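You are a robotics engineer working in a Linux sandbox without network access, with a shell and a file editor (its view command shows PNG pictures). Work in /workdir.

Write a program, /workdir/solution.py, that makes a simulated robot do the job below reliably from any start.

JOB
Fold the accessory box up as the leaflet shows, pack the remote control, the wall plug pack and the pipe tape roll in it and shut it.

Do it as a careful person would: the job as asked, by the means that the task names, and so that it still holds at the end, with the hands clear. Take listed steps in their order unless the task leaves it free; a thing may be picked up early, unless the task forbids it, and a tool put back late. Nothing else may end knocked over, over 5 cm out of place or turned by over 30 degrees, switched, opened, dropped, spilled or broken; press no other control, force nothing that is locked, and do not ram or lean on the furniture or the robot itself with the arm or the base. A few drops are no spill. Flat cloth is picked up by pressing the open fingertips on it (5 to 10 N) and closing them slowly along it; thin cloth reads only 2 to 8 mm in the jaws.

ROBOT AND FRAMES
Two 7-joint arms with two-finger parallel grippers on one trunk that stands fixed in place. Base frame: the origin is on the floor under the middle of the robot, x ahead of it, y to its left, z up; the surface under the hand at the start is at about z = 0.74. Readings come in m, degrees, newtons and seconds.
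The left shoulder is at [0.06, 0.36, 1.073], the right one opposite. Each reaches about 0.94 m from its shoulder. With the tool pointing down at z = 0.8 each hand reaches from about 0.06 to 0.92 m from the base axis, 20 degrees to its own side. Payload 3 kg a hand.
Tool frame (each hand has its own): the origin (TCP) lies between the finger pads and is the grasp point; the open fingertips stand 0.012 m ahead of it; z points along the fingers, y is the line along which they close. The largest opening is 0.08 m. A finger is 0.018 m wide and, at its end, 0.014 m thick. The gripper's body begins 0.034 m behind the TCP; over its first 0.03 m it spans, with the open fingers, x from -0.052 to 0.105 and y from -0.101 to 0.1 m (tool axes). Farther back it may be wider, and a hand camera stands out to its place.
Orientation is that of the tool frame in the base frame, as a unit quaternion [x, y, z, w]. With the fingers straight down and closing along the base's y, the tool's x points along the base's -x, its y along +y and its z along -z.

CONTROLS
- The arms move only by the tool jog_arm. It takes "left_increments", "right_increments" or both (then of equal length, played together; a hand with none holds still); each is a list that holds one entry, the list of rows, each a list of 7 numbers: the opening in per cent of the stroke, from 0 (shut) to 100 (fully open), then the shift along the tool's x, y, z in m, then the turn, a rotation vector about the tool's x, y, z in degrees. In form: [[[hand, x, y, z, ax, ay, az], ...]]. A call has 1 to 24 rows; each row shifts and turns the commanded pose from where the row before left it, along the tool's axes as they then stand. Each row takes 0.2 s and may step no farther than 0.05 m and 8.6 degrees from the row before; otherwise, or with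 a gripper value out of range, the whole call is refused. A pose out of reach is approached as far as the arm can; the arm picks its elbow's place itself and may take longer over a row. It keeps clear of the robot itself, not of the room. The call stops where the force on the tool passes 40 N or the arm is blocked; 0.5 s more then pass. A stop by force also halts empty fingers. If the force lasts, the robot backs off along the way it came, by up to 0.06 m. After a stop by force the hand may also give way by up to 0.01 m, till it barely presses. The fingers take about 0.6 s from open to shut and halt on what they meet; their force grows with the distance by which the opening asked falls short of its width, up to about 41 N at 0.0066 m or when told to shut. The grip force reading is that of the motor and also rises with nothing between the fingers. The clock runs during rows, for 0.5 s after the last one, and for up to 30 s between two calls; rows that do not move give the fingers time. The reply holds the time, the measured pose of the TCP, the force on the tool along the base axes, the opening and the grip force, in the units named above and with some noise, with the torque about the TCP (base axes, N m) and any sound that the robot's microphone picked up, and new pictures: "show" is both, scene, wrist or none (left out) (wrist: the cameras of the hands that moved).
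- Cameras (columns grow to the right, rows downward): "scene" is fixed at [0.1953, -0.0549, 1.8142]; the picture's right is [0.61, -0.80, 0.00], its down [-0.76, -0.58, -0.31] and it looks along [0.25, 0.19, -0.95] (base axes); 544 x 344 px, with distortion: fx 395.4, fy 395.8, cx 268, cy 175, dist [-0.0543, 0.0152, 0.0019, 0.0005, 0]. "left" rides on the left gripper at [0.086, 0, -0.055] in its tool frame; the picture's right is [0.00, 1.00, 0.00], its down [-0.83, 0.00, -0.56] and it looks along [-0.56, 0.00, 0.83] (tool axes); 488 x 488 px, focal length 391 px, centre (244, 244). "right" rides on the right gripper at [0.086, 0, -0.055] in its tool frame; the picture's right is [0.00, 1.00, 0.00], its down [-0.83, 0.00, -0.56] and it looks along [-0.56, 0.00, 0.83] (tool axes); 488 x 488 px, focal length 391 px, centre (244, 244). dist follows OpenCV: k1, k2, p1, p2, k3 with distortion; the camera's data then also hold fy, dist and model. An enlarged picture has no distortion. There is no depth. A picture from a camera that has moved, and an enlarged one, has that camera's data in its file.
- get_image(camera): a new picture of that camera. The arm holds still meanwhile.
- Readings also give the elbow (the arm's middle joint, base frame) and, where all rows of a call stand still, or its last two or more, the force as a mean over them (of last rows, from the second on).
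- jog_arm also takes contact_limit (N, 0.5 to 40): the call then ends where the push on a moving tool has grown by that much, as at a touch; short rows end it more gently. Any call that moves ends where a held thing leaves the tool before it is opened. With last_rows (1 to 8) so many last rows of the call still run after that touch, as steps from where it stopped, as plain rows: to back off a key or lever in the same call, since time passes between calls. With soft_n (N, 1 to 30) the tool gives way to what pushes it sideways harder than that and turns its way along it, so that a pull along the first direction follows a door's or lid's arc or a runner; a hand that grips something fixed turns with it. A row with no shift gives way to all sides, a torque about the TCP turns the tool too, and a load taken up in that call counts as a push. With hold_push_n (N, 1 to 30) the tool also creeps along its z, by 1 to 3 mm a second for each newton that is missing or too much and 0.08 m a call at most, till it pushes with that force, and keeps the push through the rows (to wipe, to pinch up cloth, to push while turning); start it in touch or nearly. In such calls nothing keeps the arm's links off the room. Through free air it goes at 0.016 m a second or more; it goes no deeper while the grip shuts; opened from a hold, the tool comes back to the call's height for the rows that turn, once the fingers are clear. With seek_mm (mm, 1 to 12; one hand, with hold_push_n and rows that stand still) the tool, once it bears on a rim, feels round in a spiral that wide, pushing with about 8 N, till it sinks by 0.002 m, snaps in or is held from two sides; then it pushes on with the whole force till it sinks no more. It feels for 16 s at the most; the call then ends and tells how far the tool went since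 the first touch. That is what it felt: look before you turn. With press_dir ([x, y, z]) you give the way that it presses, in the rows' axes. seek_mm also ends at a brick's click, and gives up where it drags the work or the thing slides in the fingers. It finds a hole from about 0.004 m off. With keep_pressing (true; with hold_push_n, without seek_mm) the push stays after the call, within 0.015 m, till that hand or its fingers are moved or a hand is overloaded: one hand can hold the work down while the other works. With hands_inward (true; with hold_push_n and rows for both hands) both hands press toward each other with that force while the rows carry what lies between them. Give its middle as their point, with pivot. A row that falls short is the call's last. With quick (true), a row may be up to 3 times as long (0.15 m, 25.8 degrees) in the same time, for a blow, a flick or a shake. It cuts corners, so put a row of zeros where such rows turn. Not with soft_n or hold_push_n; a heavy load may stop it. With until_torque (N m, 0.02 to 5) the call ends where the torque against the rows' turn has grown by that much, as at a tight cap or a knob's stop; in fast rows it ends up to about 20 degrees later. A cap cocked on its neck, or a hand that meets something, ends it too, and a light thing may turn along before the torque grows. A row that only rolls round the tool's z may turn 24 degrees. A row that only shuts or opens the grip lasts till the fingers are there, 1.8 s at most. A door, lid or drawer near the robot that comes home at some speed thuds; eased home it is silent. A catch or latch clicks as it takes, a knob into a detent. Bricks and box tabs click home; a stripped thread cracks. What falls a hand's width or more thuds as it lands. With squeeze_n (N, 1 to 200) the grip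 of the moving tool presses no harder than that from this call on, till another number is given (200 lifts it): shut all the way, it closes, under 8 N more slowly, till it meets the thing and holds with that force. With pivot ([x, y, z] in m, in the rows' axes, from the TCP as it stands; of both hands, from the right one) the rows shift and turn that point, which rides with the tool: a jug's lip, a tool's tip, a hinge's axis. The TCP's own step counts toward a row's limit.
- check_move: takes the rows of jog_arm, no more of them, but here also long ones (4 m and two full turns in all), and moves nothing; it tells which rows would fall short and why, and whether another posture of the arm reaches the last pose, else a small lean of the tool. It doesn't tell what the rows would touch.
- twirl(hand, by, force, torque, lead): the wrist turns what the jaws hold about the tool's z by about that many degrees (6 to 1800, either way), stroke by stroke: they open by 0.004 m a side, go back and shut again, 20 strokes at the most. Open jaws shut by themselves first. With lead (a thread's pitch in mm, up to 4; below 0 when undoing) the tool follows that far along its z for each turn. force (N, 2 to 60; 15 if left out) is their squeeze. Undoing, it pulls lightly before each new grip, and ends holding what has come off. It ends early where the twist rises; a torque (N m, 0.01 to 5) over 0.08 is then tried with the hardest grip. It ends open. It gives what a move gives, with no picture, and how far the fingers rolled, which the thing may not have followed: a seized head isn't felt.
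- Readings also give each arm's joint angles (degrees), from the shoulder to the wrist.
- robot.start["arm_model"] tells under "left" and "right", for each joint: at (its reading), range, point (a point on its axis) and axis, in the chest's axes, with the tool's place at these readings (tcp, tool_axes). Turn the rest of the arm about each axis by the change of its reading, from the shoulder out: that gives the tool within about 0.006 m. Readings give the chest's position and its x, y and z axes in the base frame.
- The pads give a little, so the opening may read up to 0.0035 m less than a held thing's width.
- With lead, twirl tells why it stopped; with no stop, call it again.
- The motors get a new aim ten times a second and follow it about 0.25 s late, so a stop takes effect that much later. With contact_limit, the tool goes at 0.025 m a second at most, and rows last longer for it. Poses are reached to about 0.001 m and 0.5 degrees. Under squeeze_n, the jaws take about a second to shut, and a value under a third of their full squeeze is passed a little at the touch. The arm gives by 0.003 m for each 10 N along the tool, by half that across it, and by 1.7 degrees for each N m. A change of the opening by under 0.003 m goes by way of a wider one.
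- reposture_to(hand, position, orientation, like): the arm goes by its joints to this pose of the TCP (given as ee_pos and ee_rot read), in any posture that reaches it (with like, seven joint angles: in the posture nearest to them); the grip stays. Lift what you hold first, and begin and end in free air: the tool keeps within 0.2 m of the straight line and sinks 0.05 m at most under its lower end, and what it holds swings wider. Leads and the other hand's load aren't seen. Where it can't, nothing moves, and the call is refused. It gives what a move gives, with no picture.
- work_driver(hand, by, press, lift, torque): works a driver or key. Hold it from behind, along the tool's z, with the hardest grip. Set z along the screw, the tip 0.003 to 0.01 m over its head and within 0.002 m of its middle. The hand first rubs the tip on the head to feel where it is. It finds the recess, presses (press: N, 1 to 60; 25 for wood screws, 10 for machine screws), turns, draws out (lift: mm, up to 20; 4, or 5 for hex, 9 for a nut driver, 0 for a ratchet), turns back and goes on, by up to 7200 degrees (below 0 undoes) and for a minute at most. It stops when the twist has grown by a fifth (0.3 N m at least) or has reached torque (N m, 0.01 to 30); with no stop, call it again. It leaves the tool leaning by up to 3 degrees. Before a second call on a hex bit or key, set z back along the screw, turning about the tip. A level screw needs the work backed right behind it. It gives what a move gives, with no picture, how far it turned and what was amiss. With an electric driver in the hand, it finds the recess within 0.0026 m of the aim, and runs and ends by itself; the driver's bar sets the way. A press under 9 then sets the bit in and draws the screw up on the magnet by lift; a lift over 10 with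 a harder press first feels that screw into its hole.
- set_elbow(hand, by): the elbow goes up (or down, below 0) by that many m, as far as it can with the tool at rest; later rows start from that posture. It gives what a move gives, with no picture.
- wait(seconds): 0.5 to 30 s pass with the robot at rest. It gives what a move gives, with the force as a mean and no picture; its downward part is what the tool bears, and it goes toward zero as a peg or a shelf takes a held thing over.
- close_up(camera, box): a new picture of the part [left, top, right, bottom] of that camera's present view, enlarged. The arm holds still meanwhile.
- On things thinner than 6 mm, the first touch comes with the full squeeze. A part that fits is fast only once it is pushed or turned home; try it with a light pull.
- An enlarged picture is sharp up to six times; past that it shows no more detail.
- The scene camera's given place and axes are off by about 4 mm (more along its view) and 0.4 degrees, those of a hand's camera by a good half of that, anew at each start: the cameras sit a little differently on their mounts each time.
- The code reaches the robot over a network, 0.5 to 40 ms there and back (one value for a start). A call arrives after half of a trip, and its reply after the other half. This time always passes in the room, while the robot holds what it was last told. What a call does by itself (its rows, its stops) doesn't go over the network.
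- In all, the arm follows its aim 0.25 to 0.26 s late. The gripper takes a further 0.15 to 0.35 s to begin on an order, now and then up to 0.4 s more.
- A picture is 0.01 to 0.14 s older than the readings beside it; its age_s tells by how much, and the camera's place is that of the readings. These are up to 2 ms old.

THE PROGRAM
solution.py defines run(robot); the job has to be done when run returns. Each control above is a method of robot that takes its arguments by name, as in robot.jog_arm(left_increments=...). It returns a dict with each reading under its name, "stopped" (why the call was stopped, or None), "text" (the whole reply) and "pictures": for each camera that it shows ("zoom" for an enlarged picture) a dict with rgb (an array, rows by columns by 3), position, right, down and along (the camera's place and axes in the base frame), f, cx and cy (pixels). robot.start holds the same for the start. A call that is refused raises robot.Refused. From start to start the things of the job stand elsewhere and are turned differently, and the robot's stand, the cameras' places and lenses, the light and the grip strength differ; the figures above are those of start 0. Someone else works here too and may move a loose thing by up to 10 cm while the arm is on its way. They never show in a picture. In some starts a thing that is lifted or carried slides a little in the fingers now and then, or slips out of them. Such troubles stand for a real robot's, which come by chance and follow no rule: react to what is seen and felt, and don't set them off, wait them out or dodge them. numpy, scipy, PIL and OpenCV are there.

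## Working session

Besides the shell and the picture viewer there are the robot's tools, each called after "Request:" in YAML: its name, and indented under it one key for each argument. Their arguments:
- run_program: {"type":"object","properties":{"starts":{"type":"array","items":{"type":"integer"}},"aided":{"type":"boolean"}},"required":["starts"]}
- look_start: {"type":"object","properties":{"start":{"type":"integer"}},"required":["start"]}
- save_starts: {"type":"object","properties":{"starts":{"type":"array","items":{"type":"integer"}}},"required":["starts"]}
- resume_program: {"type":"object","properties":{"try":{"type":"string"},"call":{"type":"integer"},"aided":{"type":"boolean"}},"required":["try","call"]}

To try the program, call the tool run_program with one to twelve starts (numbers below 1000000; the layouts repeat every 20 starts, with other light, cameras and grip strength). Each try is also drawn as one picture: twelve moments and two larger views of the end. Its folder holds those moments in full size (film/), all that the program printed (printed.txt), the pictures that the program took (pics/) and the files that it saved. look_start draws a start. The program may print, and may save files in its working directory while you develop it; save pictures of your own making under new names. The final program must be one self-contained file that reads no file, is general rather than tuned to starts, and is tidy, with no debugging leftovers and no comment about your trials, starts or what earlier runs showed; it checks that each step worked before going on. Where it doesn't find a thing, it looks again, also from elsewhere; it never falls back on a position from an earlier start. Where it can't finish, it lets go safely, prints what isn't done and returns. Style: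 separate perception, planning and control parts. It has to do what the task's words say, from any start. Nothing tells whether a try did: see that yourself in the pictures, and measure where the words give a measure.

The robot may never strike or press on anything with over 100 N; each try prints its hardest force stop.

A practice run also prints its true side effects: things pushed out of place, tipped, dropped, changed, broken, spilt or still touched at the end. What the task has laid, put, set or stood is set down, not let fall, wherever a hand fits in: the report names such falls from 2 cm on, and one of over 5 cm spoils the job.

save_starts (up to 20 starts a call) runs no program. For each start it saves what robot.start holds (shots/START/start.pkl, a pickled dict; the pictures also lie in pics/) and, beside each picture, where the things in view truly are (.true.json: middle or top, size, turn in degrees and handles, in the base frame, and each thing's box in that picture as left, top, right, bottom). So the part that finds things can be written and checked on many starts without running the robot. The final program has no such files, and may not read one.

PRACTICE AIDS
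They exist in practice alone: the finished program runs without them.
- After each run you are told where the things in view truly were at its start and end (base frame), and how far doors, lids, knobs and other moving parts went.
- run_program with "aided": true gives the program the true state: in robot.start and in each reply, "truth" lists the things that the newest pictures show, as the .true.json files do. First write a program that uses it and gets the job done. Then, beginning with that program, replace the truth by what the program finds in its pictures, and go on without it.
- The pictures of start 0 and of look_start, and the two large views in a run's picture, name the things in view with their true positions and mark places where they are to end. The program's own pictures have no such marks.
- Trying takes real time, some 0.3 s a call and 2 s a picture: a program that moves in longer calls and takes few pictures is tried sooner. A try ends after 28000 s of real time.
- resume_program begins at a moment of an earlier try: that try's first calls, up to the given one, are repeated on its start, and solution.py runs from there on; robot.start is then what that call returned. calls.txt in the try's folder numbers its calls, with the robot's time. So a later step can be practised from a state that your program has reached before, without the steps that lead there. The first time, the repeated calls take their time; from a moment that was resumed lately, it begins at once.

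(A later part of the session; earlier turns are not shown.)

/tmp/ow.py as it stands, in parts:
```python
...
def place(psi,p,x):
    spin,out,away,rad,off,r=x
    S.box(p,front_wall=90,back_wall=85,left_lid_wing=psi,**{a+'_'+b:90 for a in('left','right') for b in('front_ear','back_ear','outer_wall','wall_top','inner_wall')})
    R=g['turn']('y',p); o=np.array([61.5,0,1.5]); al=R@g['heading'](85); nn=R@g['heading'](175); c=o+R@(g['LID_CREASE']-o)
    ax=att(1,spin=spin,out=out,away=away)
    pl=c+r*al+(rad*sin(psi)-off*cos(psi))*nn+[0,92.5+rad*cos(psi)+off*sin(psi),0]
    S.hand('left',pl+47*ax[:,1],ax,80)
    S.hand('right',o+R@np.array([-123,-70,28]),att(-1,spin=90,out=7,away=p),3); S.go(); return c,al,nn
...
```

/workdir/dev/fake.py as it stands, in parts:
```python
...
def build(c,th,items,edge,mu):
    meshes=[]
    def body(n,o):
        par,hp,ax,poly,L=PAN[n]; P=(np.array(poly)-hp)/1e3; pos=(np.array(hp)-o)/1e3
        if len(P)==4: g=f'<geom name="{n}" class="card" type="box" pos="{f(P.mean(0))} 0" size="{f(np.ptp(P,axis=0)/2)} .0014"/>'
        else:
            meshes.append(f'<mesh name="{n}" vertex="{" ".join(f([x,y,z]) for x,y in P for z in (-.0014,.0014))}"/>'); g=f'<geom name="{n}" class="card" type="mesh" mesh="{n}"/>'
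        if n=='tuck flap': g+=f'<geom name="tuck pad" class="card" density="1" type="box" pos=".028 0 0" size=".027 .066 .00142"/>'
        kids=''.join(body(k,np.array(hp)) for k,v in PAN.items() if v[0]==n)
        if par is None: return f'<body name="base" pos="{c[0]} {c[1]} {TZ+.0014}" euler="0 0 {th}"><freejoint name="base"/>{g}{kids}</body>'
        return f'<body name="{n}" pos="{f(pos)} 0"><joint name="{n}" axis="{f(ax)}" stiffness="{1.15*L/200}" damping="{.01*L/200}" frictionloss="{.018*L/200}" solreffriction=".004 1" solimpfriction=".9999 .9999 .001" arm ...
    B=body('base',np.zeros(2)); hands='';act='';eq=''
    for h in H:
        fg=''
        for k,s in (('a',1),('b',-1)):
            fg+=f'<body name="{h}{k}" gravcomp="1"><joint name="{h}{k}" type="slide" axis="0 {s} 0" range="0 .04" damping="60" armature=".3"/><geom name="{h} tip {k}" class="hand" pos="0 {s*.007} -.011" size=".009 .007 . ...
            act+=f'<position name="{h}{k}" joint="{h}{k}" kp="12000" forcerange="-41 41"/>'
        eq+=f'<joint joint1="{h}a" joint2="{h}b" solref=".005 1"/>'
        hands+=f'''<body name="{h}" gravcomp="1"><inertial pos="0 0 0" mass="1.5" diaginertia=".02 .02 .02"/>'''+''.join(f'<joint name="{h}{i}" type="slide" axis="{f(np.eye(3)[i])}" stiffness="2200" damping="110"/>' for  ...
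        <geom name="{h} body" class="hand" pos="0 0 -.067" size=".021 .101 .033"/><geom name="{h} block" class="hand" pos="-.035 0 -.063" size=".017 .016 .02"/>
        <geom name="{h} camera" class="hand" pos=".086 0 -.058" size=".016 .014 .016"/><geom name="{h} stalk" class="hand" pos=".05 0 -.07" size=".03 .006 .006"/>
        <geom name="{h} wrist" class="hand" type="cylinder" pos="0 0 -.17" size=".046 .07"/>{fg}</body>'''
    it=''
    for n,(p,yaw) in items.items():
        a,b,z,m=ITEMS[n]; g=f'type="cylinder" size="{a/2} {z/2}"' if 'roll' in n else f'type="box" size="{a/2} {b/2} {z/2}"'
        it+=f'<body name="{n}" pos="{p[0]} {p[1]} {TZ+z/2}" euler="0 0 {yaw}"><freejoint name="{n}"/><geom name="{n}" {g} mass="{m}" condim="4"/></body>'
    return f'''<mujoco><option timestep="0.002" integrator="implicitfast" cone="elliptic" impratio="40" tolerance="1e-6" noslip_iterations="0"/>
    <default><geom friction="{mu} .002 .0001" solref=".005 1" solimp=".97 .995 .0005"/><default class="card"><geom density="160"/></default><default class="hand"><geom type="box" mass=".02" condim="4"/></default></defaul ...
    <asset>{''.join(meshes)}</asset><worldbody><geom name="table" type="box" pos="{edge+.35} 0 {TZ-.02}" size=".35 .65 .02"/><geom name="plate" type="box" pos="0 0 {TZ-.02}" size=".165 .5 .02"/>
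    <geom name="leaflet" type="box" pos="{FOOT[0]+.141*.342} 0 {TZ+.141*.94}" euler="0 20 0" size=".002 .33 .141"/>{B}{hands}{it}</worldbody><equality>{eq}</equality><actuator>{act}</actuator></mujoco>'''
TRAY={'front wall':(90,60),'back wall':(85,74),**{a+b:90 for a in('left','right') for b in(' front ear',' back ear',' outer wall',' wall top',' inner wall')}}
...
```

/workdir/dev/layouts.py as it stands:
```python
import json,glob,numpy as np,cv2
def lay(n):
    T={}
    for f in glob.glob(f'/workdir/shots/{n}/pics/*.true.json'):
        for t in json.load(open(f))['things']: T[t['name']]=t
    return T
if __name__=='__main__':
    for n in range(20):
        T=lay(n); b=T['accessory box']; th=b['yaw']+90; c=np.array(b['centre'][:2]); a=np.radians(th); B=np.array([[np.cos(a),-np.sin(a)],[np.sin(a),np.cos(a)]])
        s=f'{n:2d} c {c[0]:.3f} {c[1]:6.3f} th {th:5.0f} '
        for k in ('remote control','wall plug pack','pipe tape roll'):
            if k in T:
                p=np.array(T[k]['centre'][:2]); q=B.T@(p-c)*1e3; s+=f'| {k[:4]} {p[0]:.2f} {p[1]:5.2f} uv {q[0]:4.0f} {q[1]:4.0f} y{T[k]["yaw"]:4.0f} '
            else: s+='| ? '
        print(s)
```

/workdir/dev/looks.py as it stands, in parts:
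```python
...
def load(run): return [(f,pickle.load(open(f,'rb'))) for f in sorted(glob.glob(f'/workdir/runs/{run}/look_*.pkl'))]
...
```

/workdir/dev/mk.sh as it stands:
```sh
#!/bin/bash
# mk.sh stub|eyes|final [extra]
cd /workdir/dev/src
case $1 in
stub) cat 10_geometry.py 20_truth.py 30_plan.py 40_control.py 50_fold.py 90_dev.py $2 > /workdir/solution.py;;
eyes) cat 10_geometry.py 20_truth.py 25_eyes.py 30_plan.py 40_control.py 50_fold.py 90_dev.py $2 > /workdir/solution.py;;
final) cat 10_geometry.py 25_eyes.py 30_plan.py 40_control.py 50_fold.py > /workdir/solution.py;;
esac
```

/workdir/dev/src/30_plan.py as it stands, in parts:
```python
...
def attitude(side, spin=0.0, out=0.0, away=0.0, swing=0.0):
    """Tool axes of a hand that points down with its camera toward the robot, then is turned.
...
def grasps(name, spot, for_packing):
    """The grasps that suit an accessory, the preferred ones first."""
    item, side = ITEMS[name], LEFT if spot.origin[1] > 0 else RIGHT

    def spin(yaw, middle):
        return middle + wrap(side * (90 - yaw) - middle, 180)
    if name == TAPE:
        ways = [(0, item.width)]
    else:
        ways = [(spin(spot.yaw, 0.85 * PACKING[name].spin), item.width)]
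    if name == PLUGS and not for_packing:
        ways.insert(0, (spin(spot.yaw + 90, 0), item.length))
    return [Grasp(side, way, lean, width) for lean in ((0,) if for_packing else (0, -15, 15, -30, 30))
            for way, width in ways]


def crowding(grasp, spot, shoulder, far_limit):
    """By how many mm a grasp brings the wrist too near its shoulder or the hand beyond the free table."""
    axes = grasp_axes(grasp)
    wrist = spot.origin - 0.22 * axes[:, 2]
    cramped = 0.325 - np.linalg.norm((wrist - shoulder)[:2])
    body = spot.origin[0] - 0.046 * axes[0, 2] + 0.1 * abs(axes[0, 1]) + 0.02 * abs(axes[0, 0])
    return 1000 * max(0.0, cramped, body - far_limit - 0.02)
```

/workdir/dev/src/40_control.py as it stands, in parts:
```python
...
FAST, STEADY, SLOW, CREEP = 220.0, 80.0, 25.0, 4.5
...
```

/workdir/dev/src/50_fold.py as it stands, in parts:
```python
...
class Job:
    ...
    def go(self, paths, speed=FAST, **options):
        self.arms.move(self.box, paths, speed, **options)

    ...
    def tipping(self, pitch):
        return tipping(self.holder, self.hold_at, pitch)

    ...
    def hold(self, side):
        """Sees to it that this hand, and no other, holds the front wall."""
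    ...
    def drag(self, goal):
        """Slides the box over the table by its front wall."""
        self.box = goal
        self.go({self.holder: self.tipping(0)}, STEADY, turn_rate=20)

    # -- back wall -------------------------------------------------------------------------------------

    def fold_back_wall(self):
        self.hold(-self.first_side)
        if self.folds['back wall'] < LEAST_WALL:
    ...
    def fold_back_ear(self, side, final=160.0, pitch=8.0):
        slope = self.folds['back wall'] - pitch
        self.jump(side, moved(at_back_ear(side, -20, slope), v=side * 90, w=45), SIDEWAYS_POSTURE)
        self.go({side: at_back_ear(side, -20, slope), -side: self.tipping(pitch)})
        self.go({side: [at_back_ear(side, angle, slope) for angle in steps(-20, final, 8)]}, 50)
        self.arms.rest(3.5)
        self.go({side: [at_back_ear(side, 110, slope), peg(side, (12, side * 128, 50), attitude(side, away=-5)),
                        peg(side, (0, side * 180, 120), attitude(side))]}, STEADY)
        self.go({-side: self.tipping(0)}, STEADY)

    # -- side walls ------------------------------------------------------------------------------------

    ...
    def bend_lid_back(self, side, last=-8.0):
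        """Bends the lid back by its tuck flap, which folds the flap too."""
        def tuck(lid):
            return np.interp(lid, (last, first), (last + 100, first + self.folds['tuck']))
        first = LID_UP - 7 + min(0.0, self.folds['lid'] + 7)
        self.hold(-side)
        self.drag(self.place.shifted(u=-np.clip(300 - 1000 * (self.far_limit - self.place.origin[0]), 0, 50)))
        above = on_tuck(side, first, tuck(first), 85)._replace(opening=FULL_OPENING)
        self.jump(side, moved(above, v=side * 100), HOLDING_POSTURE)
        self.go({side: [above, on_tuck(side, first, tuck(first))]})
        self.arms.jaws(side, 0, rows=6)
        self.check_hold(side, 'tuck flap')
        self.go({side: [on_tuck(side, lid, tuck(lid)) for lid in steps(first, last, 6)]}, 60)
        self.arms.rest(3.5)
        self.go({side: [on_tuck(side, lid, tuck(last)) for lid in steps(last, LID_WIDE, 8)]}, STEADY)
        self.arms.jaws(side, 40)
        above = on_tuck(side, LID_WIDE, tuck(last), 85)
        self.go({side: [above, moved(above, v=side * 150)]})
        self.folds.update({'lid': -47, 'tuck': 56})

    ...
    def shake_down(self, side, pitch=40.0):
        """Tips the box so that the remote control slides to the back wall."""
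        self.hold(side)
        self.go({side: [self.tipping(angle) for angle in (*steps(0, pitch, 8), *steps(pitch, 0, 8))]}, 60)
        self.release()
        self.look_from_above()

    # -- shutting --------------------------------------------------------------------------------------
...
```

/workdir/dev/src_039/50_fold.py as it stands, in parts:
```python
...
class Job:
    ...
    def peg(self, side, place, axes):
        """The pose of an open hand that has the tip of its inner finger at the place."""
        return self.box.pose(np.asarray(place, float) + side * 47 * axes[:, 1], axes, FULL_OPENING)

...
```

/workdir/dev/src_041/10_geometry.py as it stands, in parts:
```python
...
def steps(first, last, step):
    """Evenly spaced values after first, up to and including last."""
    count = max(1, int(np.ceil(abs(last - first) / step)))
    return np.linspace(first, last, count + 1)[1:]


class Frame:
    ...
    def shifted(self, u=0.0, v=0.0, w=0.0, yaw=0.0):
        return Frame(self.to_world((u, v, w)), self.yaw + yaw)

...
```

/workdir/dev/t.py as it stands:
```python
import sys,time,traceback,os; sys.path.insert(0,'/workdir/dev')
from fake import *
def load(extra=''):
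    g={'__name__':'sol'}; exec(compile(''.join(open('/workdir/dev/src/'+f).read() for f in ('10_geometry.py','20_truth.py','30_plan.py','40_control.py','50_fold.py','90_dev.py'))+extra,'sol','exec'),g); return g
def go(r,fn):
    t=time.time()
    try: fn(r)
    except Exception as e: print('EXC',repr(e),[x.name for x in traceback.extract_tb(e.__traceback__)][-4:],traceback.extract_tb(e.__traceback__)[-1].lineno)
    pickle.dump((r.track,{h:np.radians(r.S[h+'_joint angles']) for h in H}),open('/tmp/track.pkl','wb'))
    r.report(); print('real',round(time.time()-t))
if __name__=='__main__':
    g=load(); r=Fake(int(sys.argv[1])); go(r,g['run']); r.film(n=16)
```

```bash
cd /workdir/dev; head -12 /tmp/f19.txt | cut -c1-250; python - <<'E'
import json,glob,numpy as np
for s in range(20):
    L={}
    for f in glob.glob(f'/workdir/shots/{s}/pics/*.true.json'):
        t=json.load(open(f)); t=t.get('things',t) if isinstance(t,dict) else t
        for x in t: L[x['name']]=x
    print(s,[(k[:4],np.round(L[k]['centre'][:2],2).tolist(),L[k]['yaw']) for k in('remote control','wall plug pack','pipe tape roll') if k in L])
E
sed -n 58,72p fake.py | cut -c1-400; grep -n "def reposture_to" -A16 fake.py | cut -c1-260
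```

```text
  1   1.3 look_over_table:2<survey:4 box[-100,-66,1]y28 ptr[-37,-248,753]y-122 rc[480,384,749]y45 wpp[348,-383,751]y142 | l [-90.0,239.9,369.9] F[0,0,0] o80.0 q12,-36,6,144,6,80,16
  2   2.5 look_over_table:2<survey:4 ptr[-37,-248,752]y-113 | r [-90.0,-240.0,369.9] F[0,0,0] o80.0 q12,-36,6,144,6,80,16
  3   3.2 look_over_table:3<survey:4 
  4   4.1 look_over_table:4<survey:4 
  5   6.5 go_to_lookout:3<go_to_lookouts:3  | l [10.0,229.9,319.9] F[0,0,0] o80.0 q10,-20,7,140,3,60,-75
  6   9.0 go_to_lookout:3<go_to_lookouts:3  | r [10.0,-230.0,320.0] F[0,0,0] o80.0 q10,-20,7,140,3,60,-75
  7   9.9 survey:6<raise_front_wall:1 
  8  11.2 go_to_lookout:3<pick_up:7 box[0,0,1]y0 | l [176.4,204.0,319.9] F[0,0,0] o80.0 q15,-27,9,146,5,61,-70
!!! FAIL 8 ['raise_front_wall', 'pick_up'] the robot refused a move: no posture
  9  12.1 withdraw:12  | l [176.4,204.0,321.0] F[0,0,0] o80.0 q15,-27,9,146,5,62,-70
 10  13.0 withdraw:15 
 11  13.9 withdraw:12  | r [20.1,-196.4,321.0] F[0,0,0] o80.0 q10,-20,7,140,3,60,-75
0 [('remo', [0.37, 0.46], 127.0), ('wall', [0.42, -0.29], 64.0), ('pipe', [0.55, -0.16], 112.0)]
1 [('remo', [0.67, 0.35], 169.0), ('wall', [0.73, -0.22], 1.0), ('pipe', [0.41, -0.33], 105.0)]
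2 [('remo', [0.53, 0.35], -32.0), ('wall', [0.49, -0.41], -62.0), ('pipe', [0.6, -0.21], -113.0)]
3 [('remo', [0.48, 0.39], -99.0), ('wall', [0.73, -0.28], -122.0), ('pipe', [0.5, -0.32], 91.0)]
4 [('remo', [0.49, 0.44], 2.0), ('wall', [0.41, -0.25], 77.0), ('pipe', [0.53, -0.16], -155.0)]
5 [('remo', [0.37, 0.35], -74.0), ('wall', [0.59, -0.26], 143.0), ('pipe', [0.49, -0.34], 22.0)]
6 [('remo', [0.5, 0.35], 45.0), ('wall', [0.57, -0.33], -175.0), ('pipe', [0.4, -0.37], -145.0)]
7 [('remo', [0.6, 0.31], -34.0), ('wall', [0.37, -0.4], 35.0), ('pipe', [0.33, -0.28], -143.0)]
8 [('remo', [0.56, 0.23], 84.0), ('wall', [0.33, -0.37], 11.0), ('pipe', [0.52, -0.33], -32.0)]
9 [('remo', [0.55, 0.3], 169.0), ('wall', [0.41, -0.31], 60.0), ('pipe', [0.42, -0.43], 103.0)]
10 [('remo', [0.55, 0.32], -83.0), ('wall', [0.63, -0.33], -69.0), ('pipe', [0.49, -0.39], 104.0)]
11 [('remo', [0.6, 0.27], 70.0), ('wall', [0.43, -0.3], -86.0), ('pipe', [0.75, -0.24], 87.0)]
12 [('remo', [0.41, 0.48], -4.0), ('wall', [0.53, -0.22], 147.0), ('pipe', [0.44, -0.41], -169.0)]
13 [('remo', [0.49, 0.4], 20.0), ('wall', [0.73, -0.3], 158.0), ('pipe', [0.55, -0.34], 45.0)]
14 [('remo', [0.66, 0.21], -15.0), ('wall', [0.47, -0.37], 123.0), ('pipe', [0.6, -0.33], 29.0)]
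15 [('remo', [0.45, 0.4], 161.0), ('wall', [0.52, -0.47], -43.0), ('pipe', [0.59, -0.32], -72.0)]
16 [('remo', [0.59, 0.2], 72.0), ('wall', [0.57, -0.4], -106.0), ('pipe', [0.32, -0.38], 163.0)]
17 [('remo', [0.34, 0.29], 178.0), ('wall', [0.36, -0.44], 10.0), ('pipe', [0.41, -0.34], 91.0)]
18 [('remo', [0.5, 0.34], 107.0), ('wall', [0.57, -0.29], -22.0), ('pipe', [0.72, -0.22], -123.0)]
19 [('remo', [0.48, 0.38], 45.0), ('wall', [0.35, -0.38], 142.0), ('pipe', [0.68, -0.31], 24.0)]
class Refused(Exception): pass
class Fake:
    Refused=Refused; tag=''
    def __init__(s,n=1,mu=0.45,back=31.,pose=None,edge=None,items=True,folds=None):
        T=lay(n); b=T['accessory box']; c=b['centre']; th=b['yaw']+90; a=np.radians(th)
        FOOT[0]=FEET[n%20]
        s.edge=edge or c[0]-max(123.5*np.cos(a)+100*abs(np.sin(a)),106*np.cos(a)+157*abs(np.sin(a)),56*np.cos(a)+234*abs(np.sin(a)))/1e3-.015
        if pose: c,th=pose[:2],pose[2]
        s.items={k:(T[k]['centre'],T[k]['yaw']) for k in ITEMS} if items else {}
        s.m=m=mujoco.MjModel.from_xml_string(build(c,th,s.items,s.edge,mu)); s.d=d=mujoco.MjData(m); s.back=np.radians(back)
        S=pickle.load(open(f'/workdir/shots/{n}/start.pkl','rb')); s.S=S; s.arm={h:Arm(h) for h in H}; s.q={h:np.radians(S[h+'_joint angles']) for h in H}
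        s.names=[k for k in PAN if k!='base']; s.qa=np.array([m.joint(k).qposadr[0] for k in s.names]); s.ji=np.array([m.joint(k).id for k in s.names])
        s.L=np.array([PAN[k][4]/200 for k in s.names]); s.worked=np.zeros(len(s.L)); s.lock=np.zeros(len(s.L),bool)
        for k,v in (folds or {}).items():
            v,rest=v if isinstance(v,tuple) else (v,v)
158:    def reposture_to(s,hand,position,orientation,like=None):
159-        k=s.arm[hand]; R=Rot.from_quat(orientation); q,ok=k.ik(np.array(position),R.as_matrix(),np.radians(like) if like is not None else s.q[hand],n=200)
160-        if not ok: raise Refused('no posture')
161-        q0=s.q[hand].copy(); N=max(5,int(np.abs(q-q0).max()/.12))
162-        for i in range(1,N+1):
163-            s.q[hand]=q0+(q-q0)*i/N; p1,R1=k.fk(s.q[hand])[:2]; R1=Rot.from_matrix(R1); p0,R0=s.cmd[hand]; rv=(R0.inv()*R1).as_rotvec()
164-            for j in range(1,16): s.tick({hand:(p0+(p1-p0)*j/15,np.roll((R0*Rot.from_rotvec(rv*j/15)).as_quat(),1))})
165-            s.cmd[hand]=(p1,R1); s.watch(); s.arms(); s.track.pop()
166-        s.cmd[hand]=(np.array(position),R); s.arms((hand,q.copy())); s.rest(.5); return s.reply()
167-    def contacts(s,least=3):
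168-        out={}
169-        for i in range(s.d.ncon):
170-            c=s.d.contact[i]; F=np.zeros(6); mujoco.mj_contactForce(s.m,s.d,i,F)
171-            if F[0]>least/3: k=(s.m.geom(c.geom1).name,s.m.geom(c.geom2).name); out[k]=out.get(k,0)+F[0]
172-        print('CONTACTS',{k:round(v) for k,v in out.items() if v>least},{k:round(np.degrees(s.d.qpos[a])) for k,a in zip(s.names,s.qa) if abs(s.d.qpos[a])>.05})
173-    def wait(s,seconds): s.rest(seconds); return s.reply()
174-    def snap(s): s.frames.append((s.d.time,s.tag,s.d.qpos.copy(),dict(s.q)))
```

```bash
cd /workdir/dev; sed -i 's/size=".002 .33 .141"/size=".002 .26 .141"/' fake.py; python - <<'E'
s=open('src/50_fold.py').read()
s=s.replace('''        self.go({self.holder: self.tipping(0)}, STEADY, turn_rate=20)
''','''        self.go({self.holder: self.tipping(0)}, STEADY, turn_rate=20)

    def make_room(self, depth):
        """Draws the box nearer if less than that many mm of table are known to be free beyond its middle."""
        self.drag(self.place.shifted(u=-np.clip(depth - 1000 * (self.far_limit - self.place.origin[0]), 0, 50)))
''')
s=s.replace('''        self.drag(self.place.shifted(u=-np.clip(300 - 1000 * (self.far_limit - self.place.origin[0]), 0, 50)))
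''','''        self.make_room(300)
''')
s=s.replace('''        slope = self.folds['back wall'] - pitch
''','''        slope = self.folds['back wall'] - pitch
        self.make_room(250)
''')
s=s.replace('''                        peg(side, (0, side * 180, 120), attitude(side))]}, STEADY)
        self.go({-side: self.tipping(0)}, STEADY)
''','''                        peg(side, (0, side * 180, 120), attitude(side))]}, STEADY)
        self.go({-side: self.tipping(0)}, STEADY)
        self.drag(self.place)
''')
s=s.replace('''        self.hold(side)
        self.go({side: [self.tipping(angle) for angle in (*steps(0, pitch, 8), *steps(pitch, 0, 8))]}, 60)
''','''        self.hold(side)
        self.make_room(280)
        self.go({side: [self.tipping(angle) for angle in (*steps(0, pitch, 8), *steps(pitch, 0, 8))]}, 60)
        self.drag(self.place)
''')
open('src/50_fold.py','w').write(s)
E
(python t.py 19 > /tmp/f19.txt 2>&1 &); python t.py 12 > /tmp/f12.txt 2>&1; sleep 20; grep -h -E "^(LEAF|The box|Gave|EXC|!!!|calls|fold_back_ear|shake|drag|make)" /tmp/f12.txt /tmp/f19.txt | cut -c1-140
```

```text
The box is folded, packed and shut.
drag           gap 0.112 hand l7 lim 1 l5 low 0.114 ll7 side 0.49 MISS 6 right body/front wall 1@400; right body/right front ear 6@221; left
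fold_back_ear  gap 0.044 l6 l7 lim 1 l5 low 0.095 ll7 side 0.55 MISS 6 left camera/front wall 1@232; right camera/front wall 3@185; left cam
shake_down     gap 0.191 bulge bulge lim 22 l4 low 0.115 ll7 side 0.48  left body/front wall 11@440
LEAF look_over_table 54 tuck flap 0.2
LEAF go_to_lookout 51 tuck flap 89.6
LEAF survey 54 tuck flap 9.4
LEAF pick_up 54 tuck flap 11.5
LEAF close_on 54 tuck flap 16.4
LEAF lay_aside 54 tuck flap 22.0
LEAF raise_front_wall 51 tuck flap 96.9
LEAF feel_table 54 tuck flap 38.0
LEAF pry_front_wall 51 tuck flap 59.2
LEAF push_front_wall 51 tuck flap 76.4
LEAF grip_leaning_wall 51 tuck flap 97.7
LEAF lower_over_wall 51 tuck flap 100.1
LEAF drag 51 tuck flap 105.1
LEAF raise_side_flap 50 tuck flap 249.5
LEAF fold_wing 49 left body 364.2
LEAF bend_lid_back 60 left body 390.6
LEAF shut_lid 53 right body 555.8
calls 337 time 586 hardest 25
!!! FAIL 307 ['put_in_box', 'pick_up'] the pipe tape roll could not be picked up
!!! FAIL 355 ['put_in_box', 'pick_up'] the pipe tape roll could not be picked up
!!! FAIL 403 ['put_in_box', 'pick_up'] the pipe tape roll could not be picked up
!!! FAIL 451 ['put_in_box', 'pick_up'] the pipe tape roll could not be picked up
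!!! FAIL 499 ['put_in_box', 'pick_up'] the pipe tape roll could not be picked up
Gave up packing the pipe tape roll: the pipe tape roll could not be picked up. Not done: packing the pipe tape roll, bringing the lid forwar
drag           gap 0.111 hand l7 lim 12 l4 low 0.114 ll7 side 0.51  left body/front wall 0@359; right body/front wall 7@159; left body/left 
fold_back_ear  gap 0.042 bulge l7 lim 14 l4 low 0.095 ll7 side 0.55  left camera/front wall 3@169; right camera/front wall 3@214; left block
shake_down     gap 0.19 bulge bulge lim 23 l4 low 0.115 ll7 side 0.48  left body/front wall 11@416
LEAF look_over_table 19 tuck flap 0.3
LEAF go_to_lookout 16 tuck flap 71.2
LEAF survey 19 tuck flap 9.2
LEAF raise_front_wall 16 tuck flap 79.5
LEAF feel_table 19 tuck flap 19.6
LEAF pry_front_wall 16 tuck flap 42.7
LEAF push_front_wall 16 tuck flap 58.0
LEAF grip_leaning_wall 16 tuck flap 80.4
LEAF lower_over_wall 16 tuck flap 83.7
LEAF drag 13 tuck flap 88.9
LEAF swing_base_over 27 tuck flap 125.3
LEAF fold_back_ear 43 left body 163.7
LEAF raise_side_flap 32 tuck flap 231.1
LEAF fold_wing 27 left body 314.2
LEAF bend_lid_back 36 right body 368.1
LEAF shake_down 46 tuck flap 418.2
LEAF pick_up 28 right body 476.2
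LEAF close_on 28 right body 475.3
calls 505 time 729 hardest 25
```

```bash
cd /workdir/dev; awk '$1+0>=255 && $1+0<=276' /tmp/f19.txt | cut -c1-230
```

```text
255 453.0 close_on:6<pick_up:13  | r [29.5,-400.2,11.0] F[0,0,0] o69.7 q-4,21,-1,151,3,8,-60
256 453.9 close_on:11<pick_up:13 wpp[474,-400,765]y142 | r [29.5,-400.2,24.8] F[0,0,0] o69.7 q-4,18,-1,151,2,10,-59
257 454.6 close_on:11<pick_up:13 wpp[474,-400,781]y142 | r [29.5,-400.2,40.8] F[0,0,0] o69.7 q-3,15,-2,152,2,13,-59
258 457.7 put_in_box:8<pack:2 wpp[-35,-22,92]y89 | r [-35.0,-22.4,91.8] F[0,0,0] o69.7 q40,14,4,140,-2,26,46
259 458.6 put_in_box:9<pack:2 
260 460.3 put_in_box:11<pack:2 wpp[-20,-28,44]y89 | r [-20.0,-28.0,43.8] F[0,0,0] o69.7 q39,22,2,137,-3,20,45
261 462.2 put_in_box:12<pack:2 wpp[-20,-28,24]y89 | r [-20.0,-28.0,23.8] F[0,0,0] o69.7 q39,26,2,136,-3,18,45
262 463.3 put_in_box:14<pack:2 box[0,0,2]y0 wpp[-20,-28,14]y89 | r [-20.0,-28.0,24.0] F[0,0,0] o75.0 q39,26,2,136,-3,18,45
263 466.0 put_in_box:15<pack:2  | r [-30.0,-200.0,130.0] F[0,0,0] o75.0 q28,-5,-4,158,-1,27,25
264 468.6 go_to_lookout:3<go_to_lookouts:3  | r [18.2,-230.1,320.1] F[0,0,0] o75.0 q10,-21,7,141,3,60,-75
265 469.5 pack:3 
266 472.2 pick_up:8<put_in_box:3 box[0,0,2]y-0 | r [235.5,-308.8,130.3] F[0,0,0] o75.0 q7,24,-7,130,-29,-4,31
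267 473.1 pick_up:9<put_in_box:3  | r [235.5,-308.7,70.2] F[0,0,0] o80.0 q14,33,-14,128,-28,-12,33
268 474.0 pick_up:10<put_in_box:3 
269 474.7 close_on:3<pick_up:13  | r [235.5,-308.7,38.2] F[0,0,0] o80.0 q15,39,-16,126,-27,-15,34
270 476.0 close_on:4<pick_up:13  | r [234.6,-308.7,22.6] F[0,0,0] o80.0 q16,42,-16,124,-26,-17,34 STOPPED touch
271 477.1 pick_up:15<put_in_box:3 
272 478.2 pick_up:16<put_in_box:3  | r [235.5,-308.7,130.2] F[0,0,0] o80.0 q7,24,-7,130,-31,-4,32
273 479.4 pick_up:8<put_in_box:3 
274 480.3 pick_up:9<put_in_box:3  | r [235.5,-308.7,70.2] F[0,0,0] o80.0 q14,33,-14,128,-28,-12,33
275 481.2 pick_up:10<put_in_box:3 
276 481.9 close_on:3<pick_up:13  | r [235.5,-308.7,38.2] F[0,0,0] o80.0 q15,39,-16,126,-27,-15,34
```

```bash
cd /workdir/dev; python - <<'E'
s=open('src/30_plan.py').read()
s=s.replace("(0, -15, 15, -30, 30))","(0, -15, 15, 30))")
s=s.replace("    return 1000 * max(0.0, cramped, body - far_limit - 0.02)","    return 1000 * max(0.0, cramped, body - max(far_limit, spot.origin[0] + 0.02) - 0.02)")
open('src/30_plan.py','w').write(s)
s=open('src/50_fold.py').read()
s=s.replace('''    def make_room(self, depth):
        """Draws the box nearer if less than that many mm of table are known to be free beyond its middle."""
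        self.drag(self.place.shifted(u=-np.clip(depth - 1000 * (self.far_limit - self.place.origin[0]), 0, 50)))
''','''    def make_room(self, depth, most=50.0):
        """Draws the box nearer if less than that many mm of table are known to be free beyond its middle."""
        self.drag(self.place.shifted(u=-np.clip(depth - 1000 * (self.far_limit - self.place.origin[0]), 0, most)))
''')
s=s.replace("self.make_room(250)","self.make_room(250, 22)")
open('src/50_fold.py','w').write(s)
E
./mk.sh eyes; cd ..; python -c "import solution"; cd dev; (python t.py 19 > /tmp/f19.txt 2>&1 &); (python t.py 12 > /tmp/f12.txt 2>&1 &)
```

```text
(no output)
```

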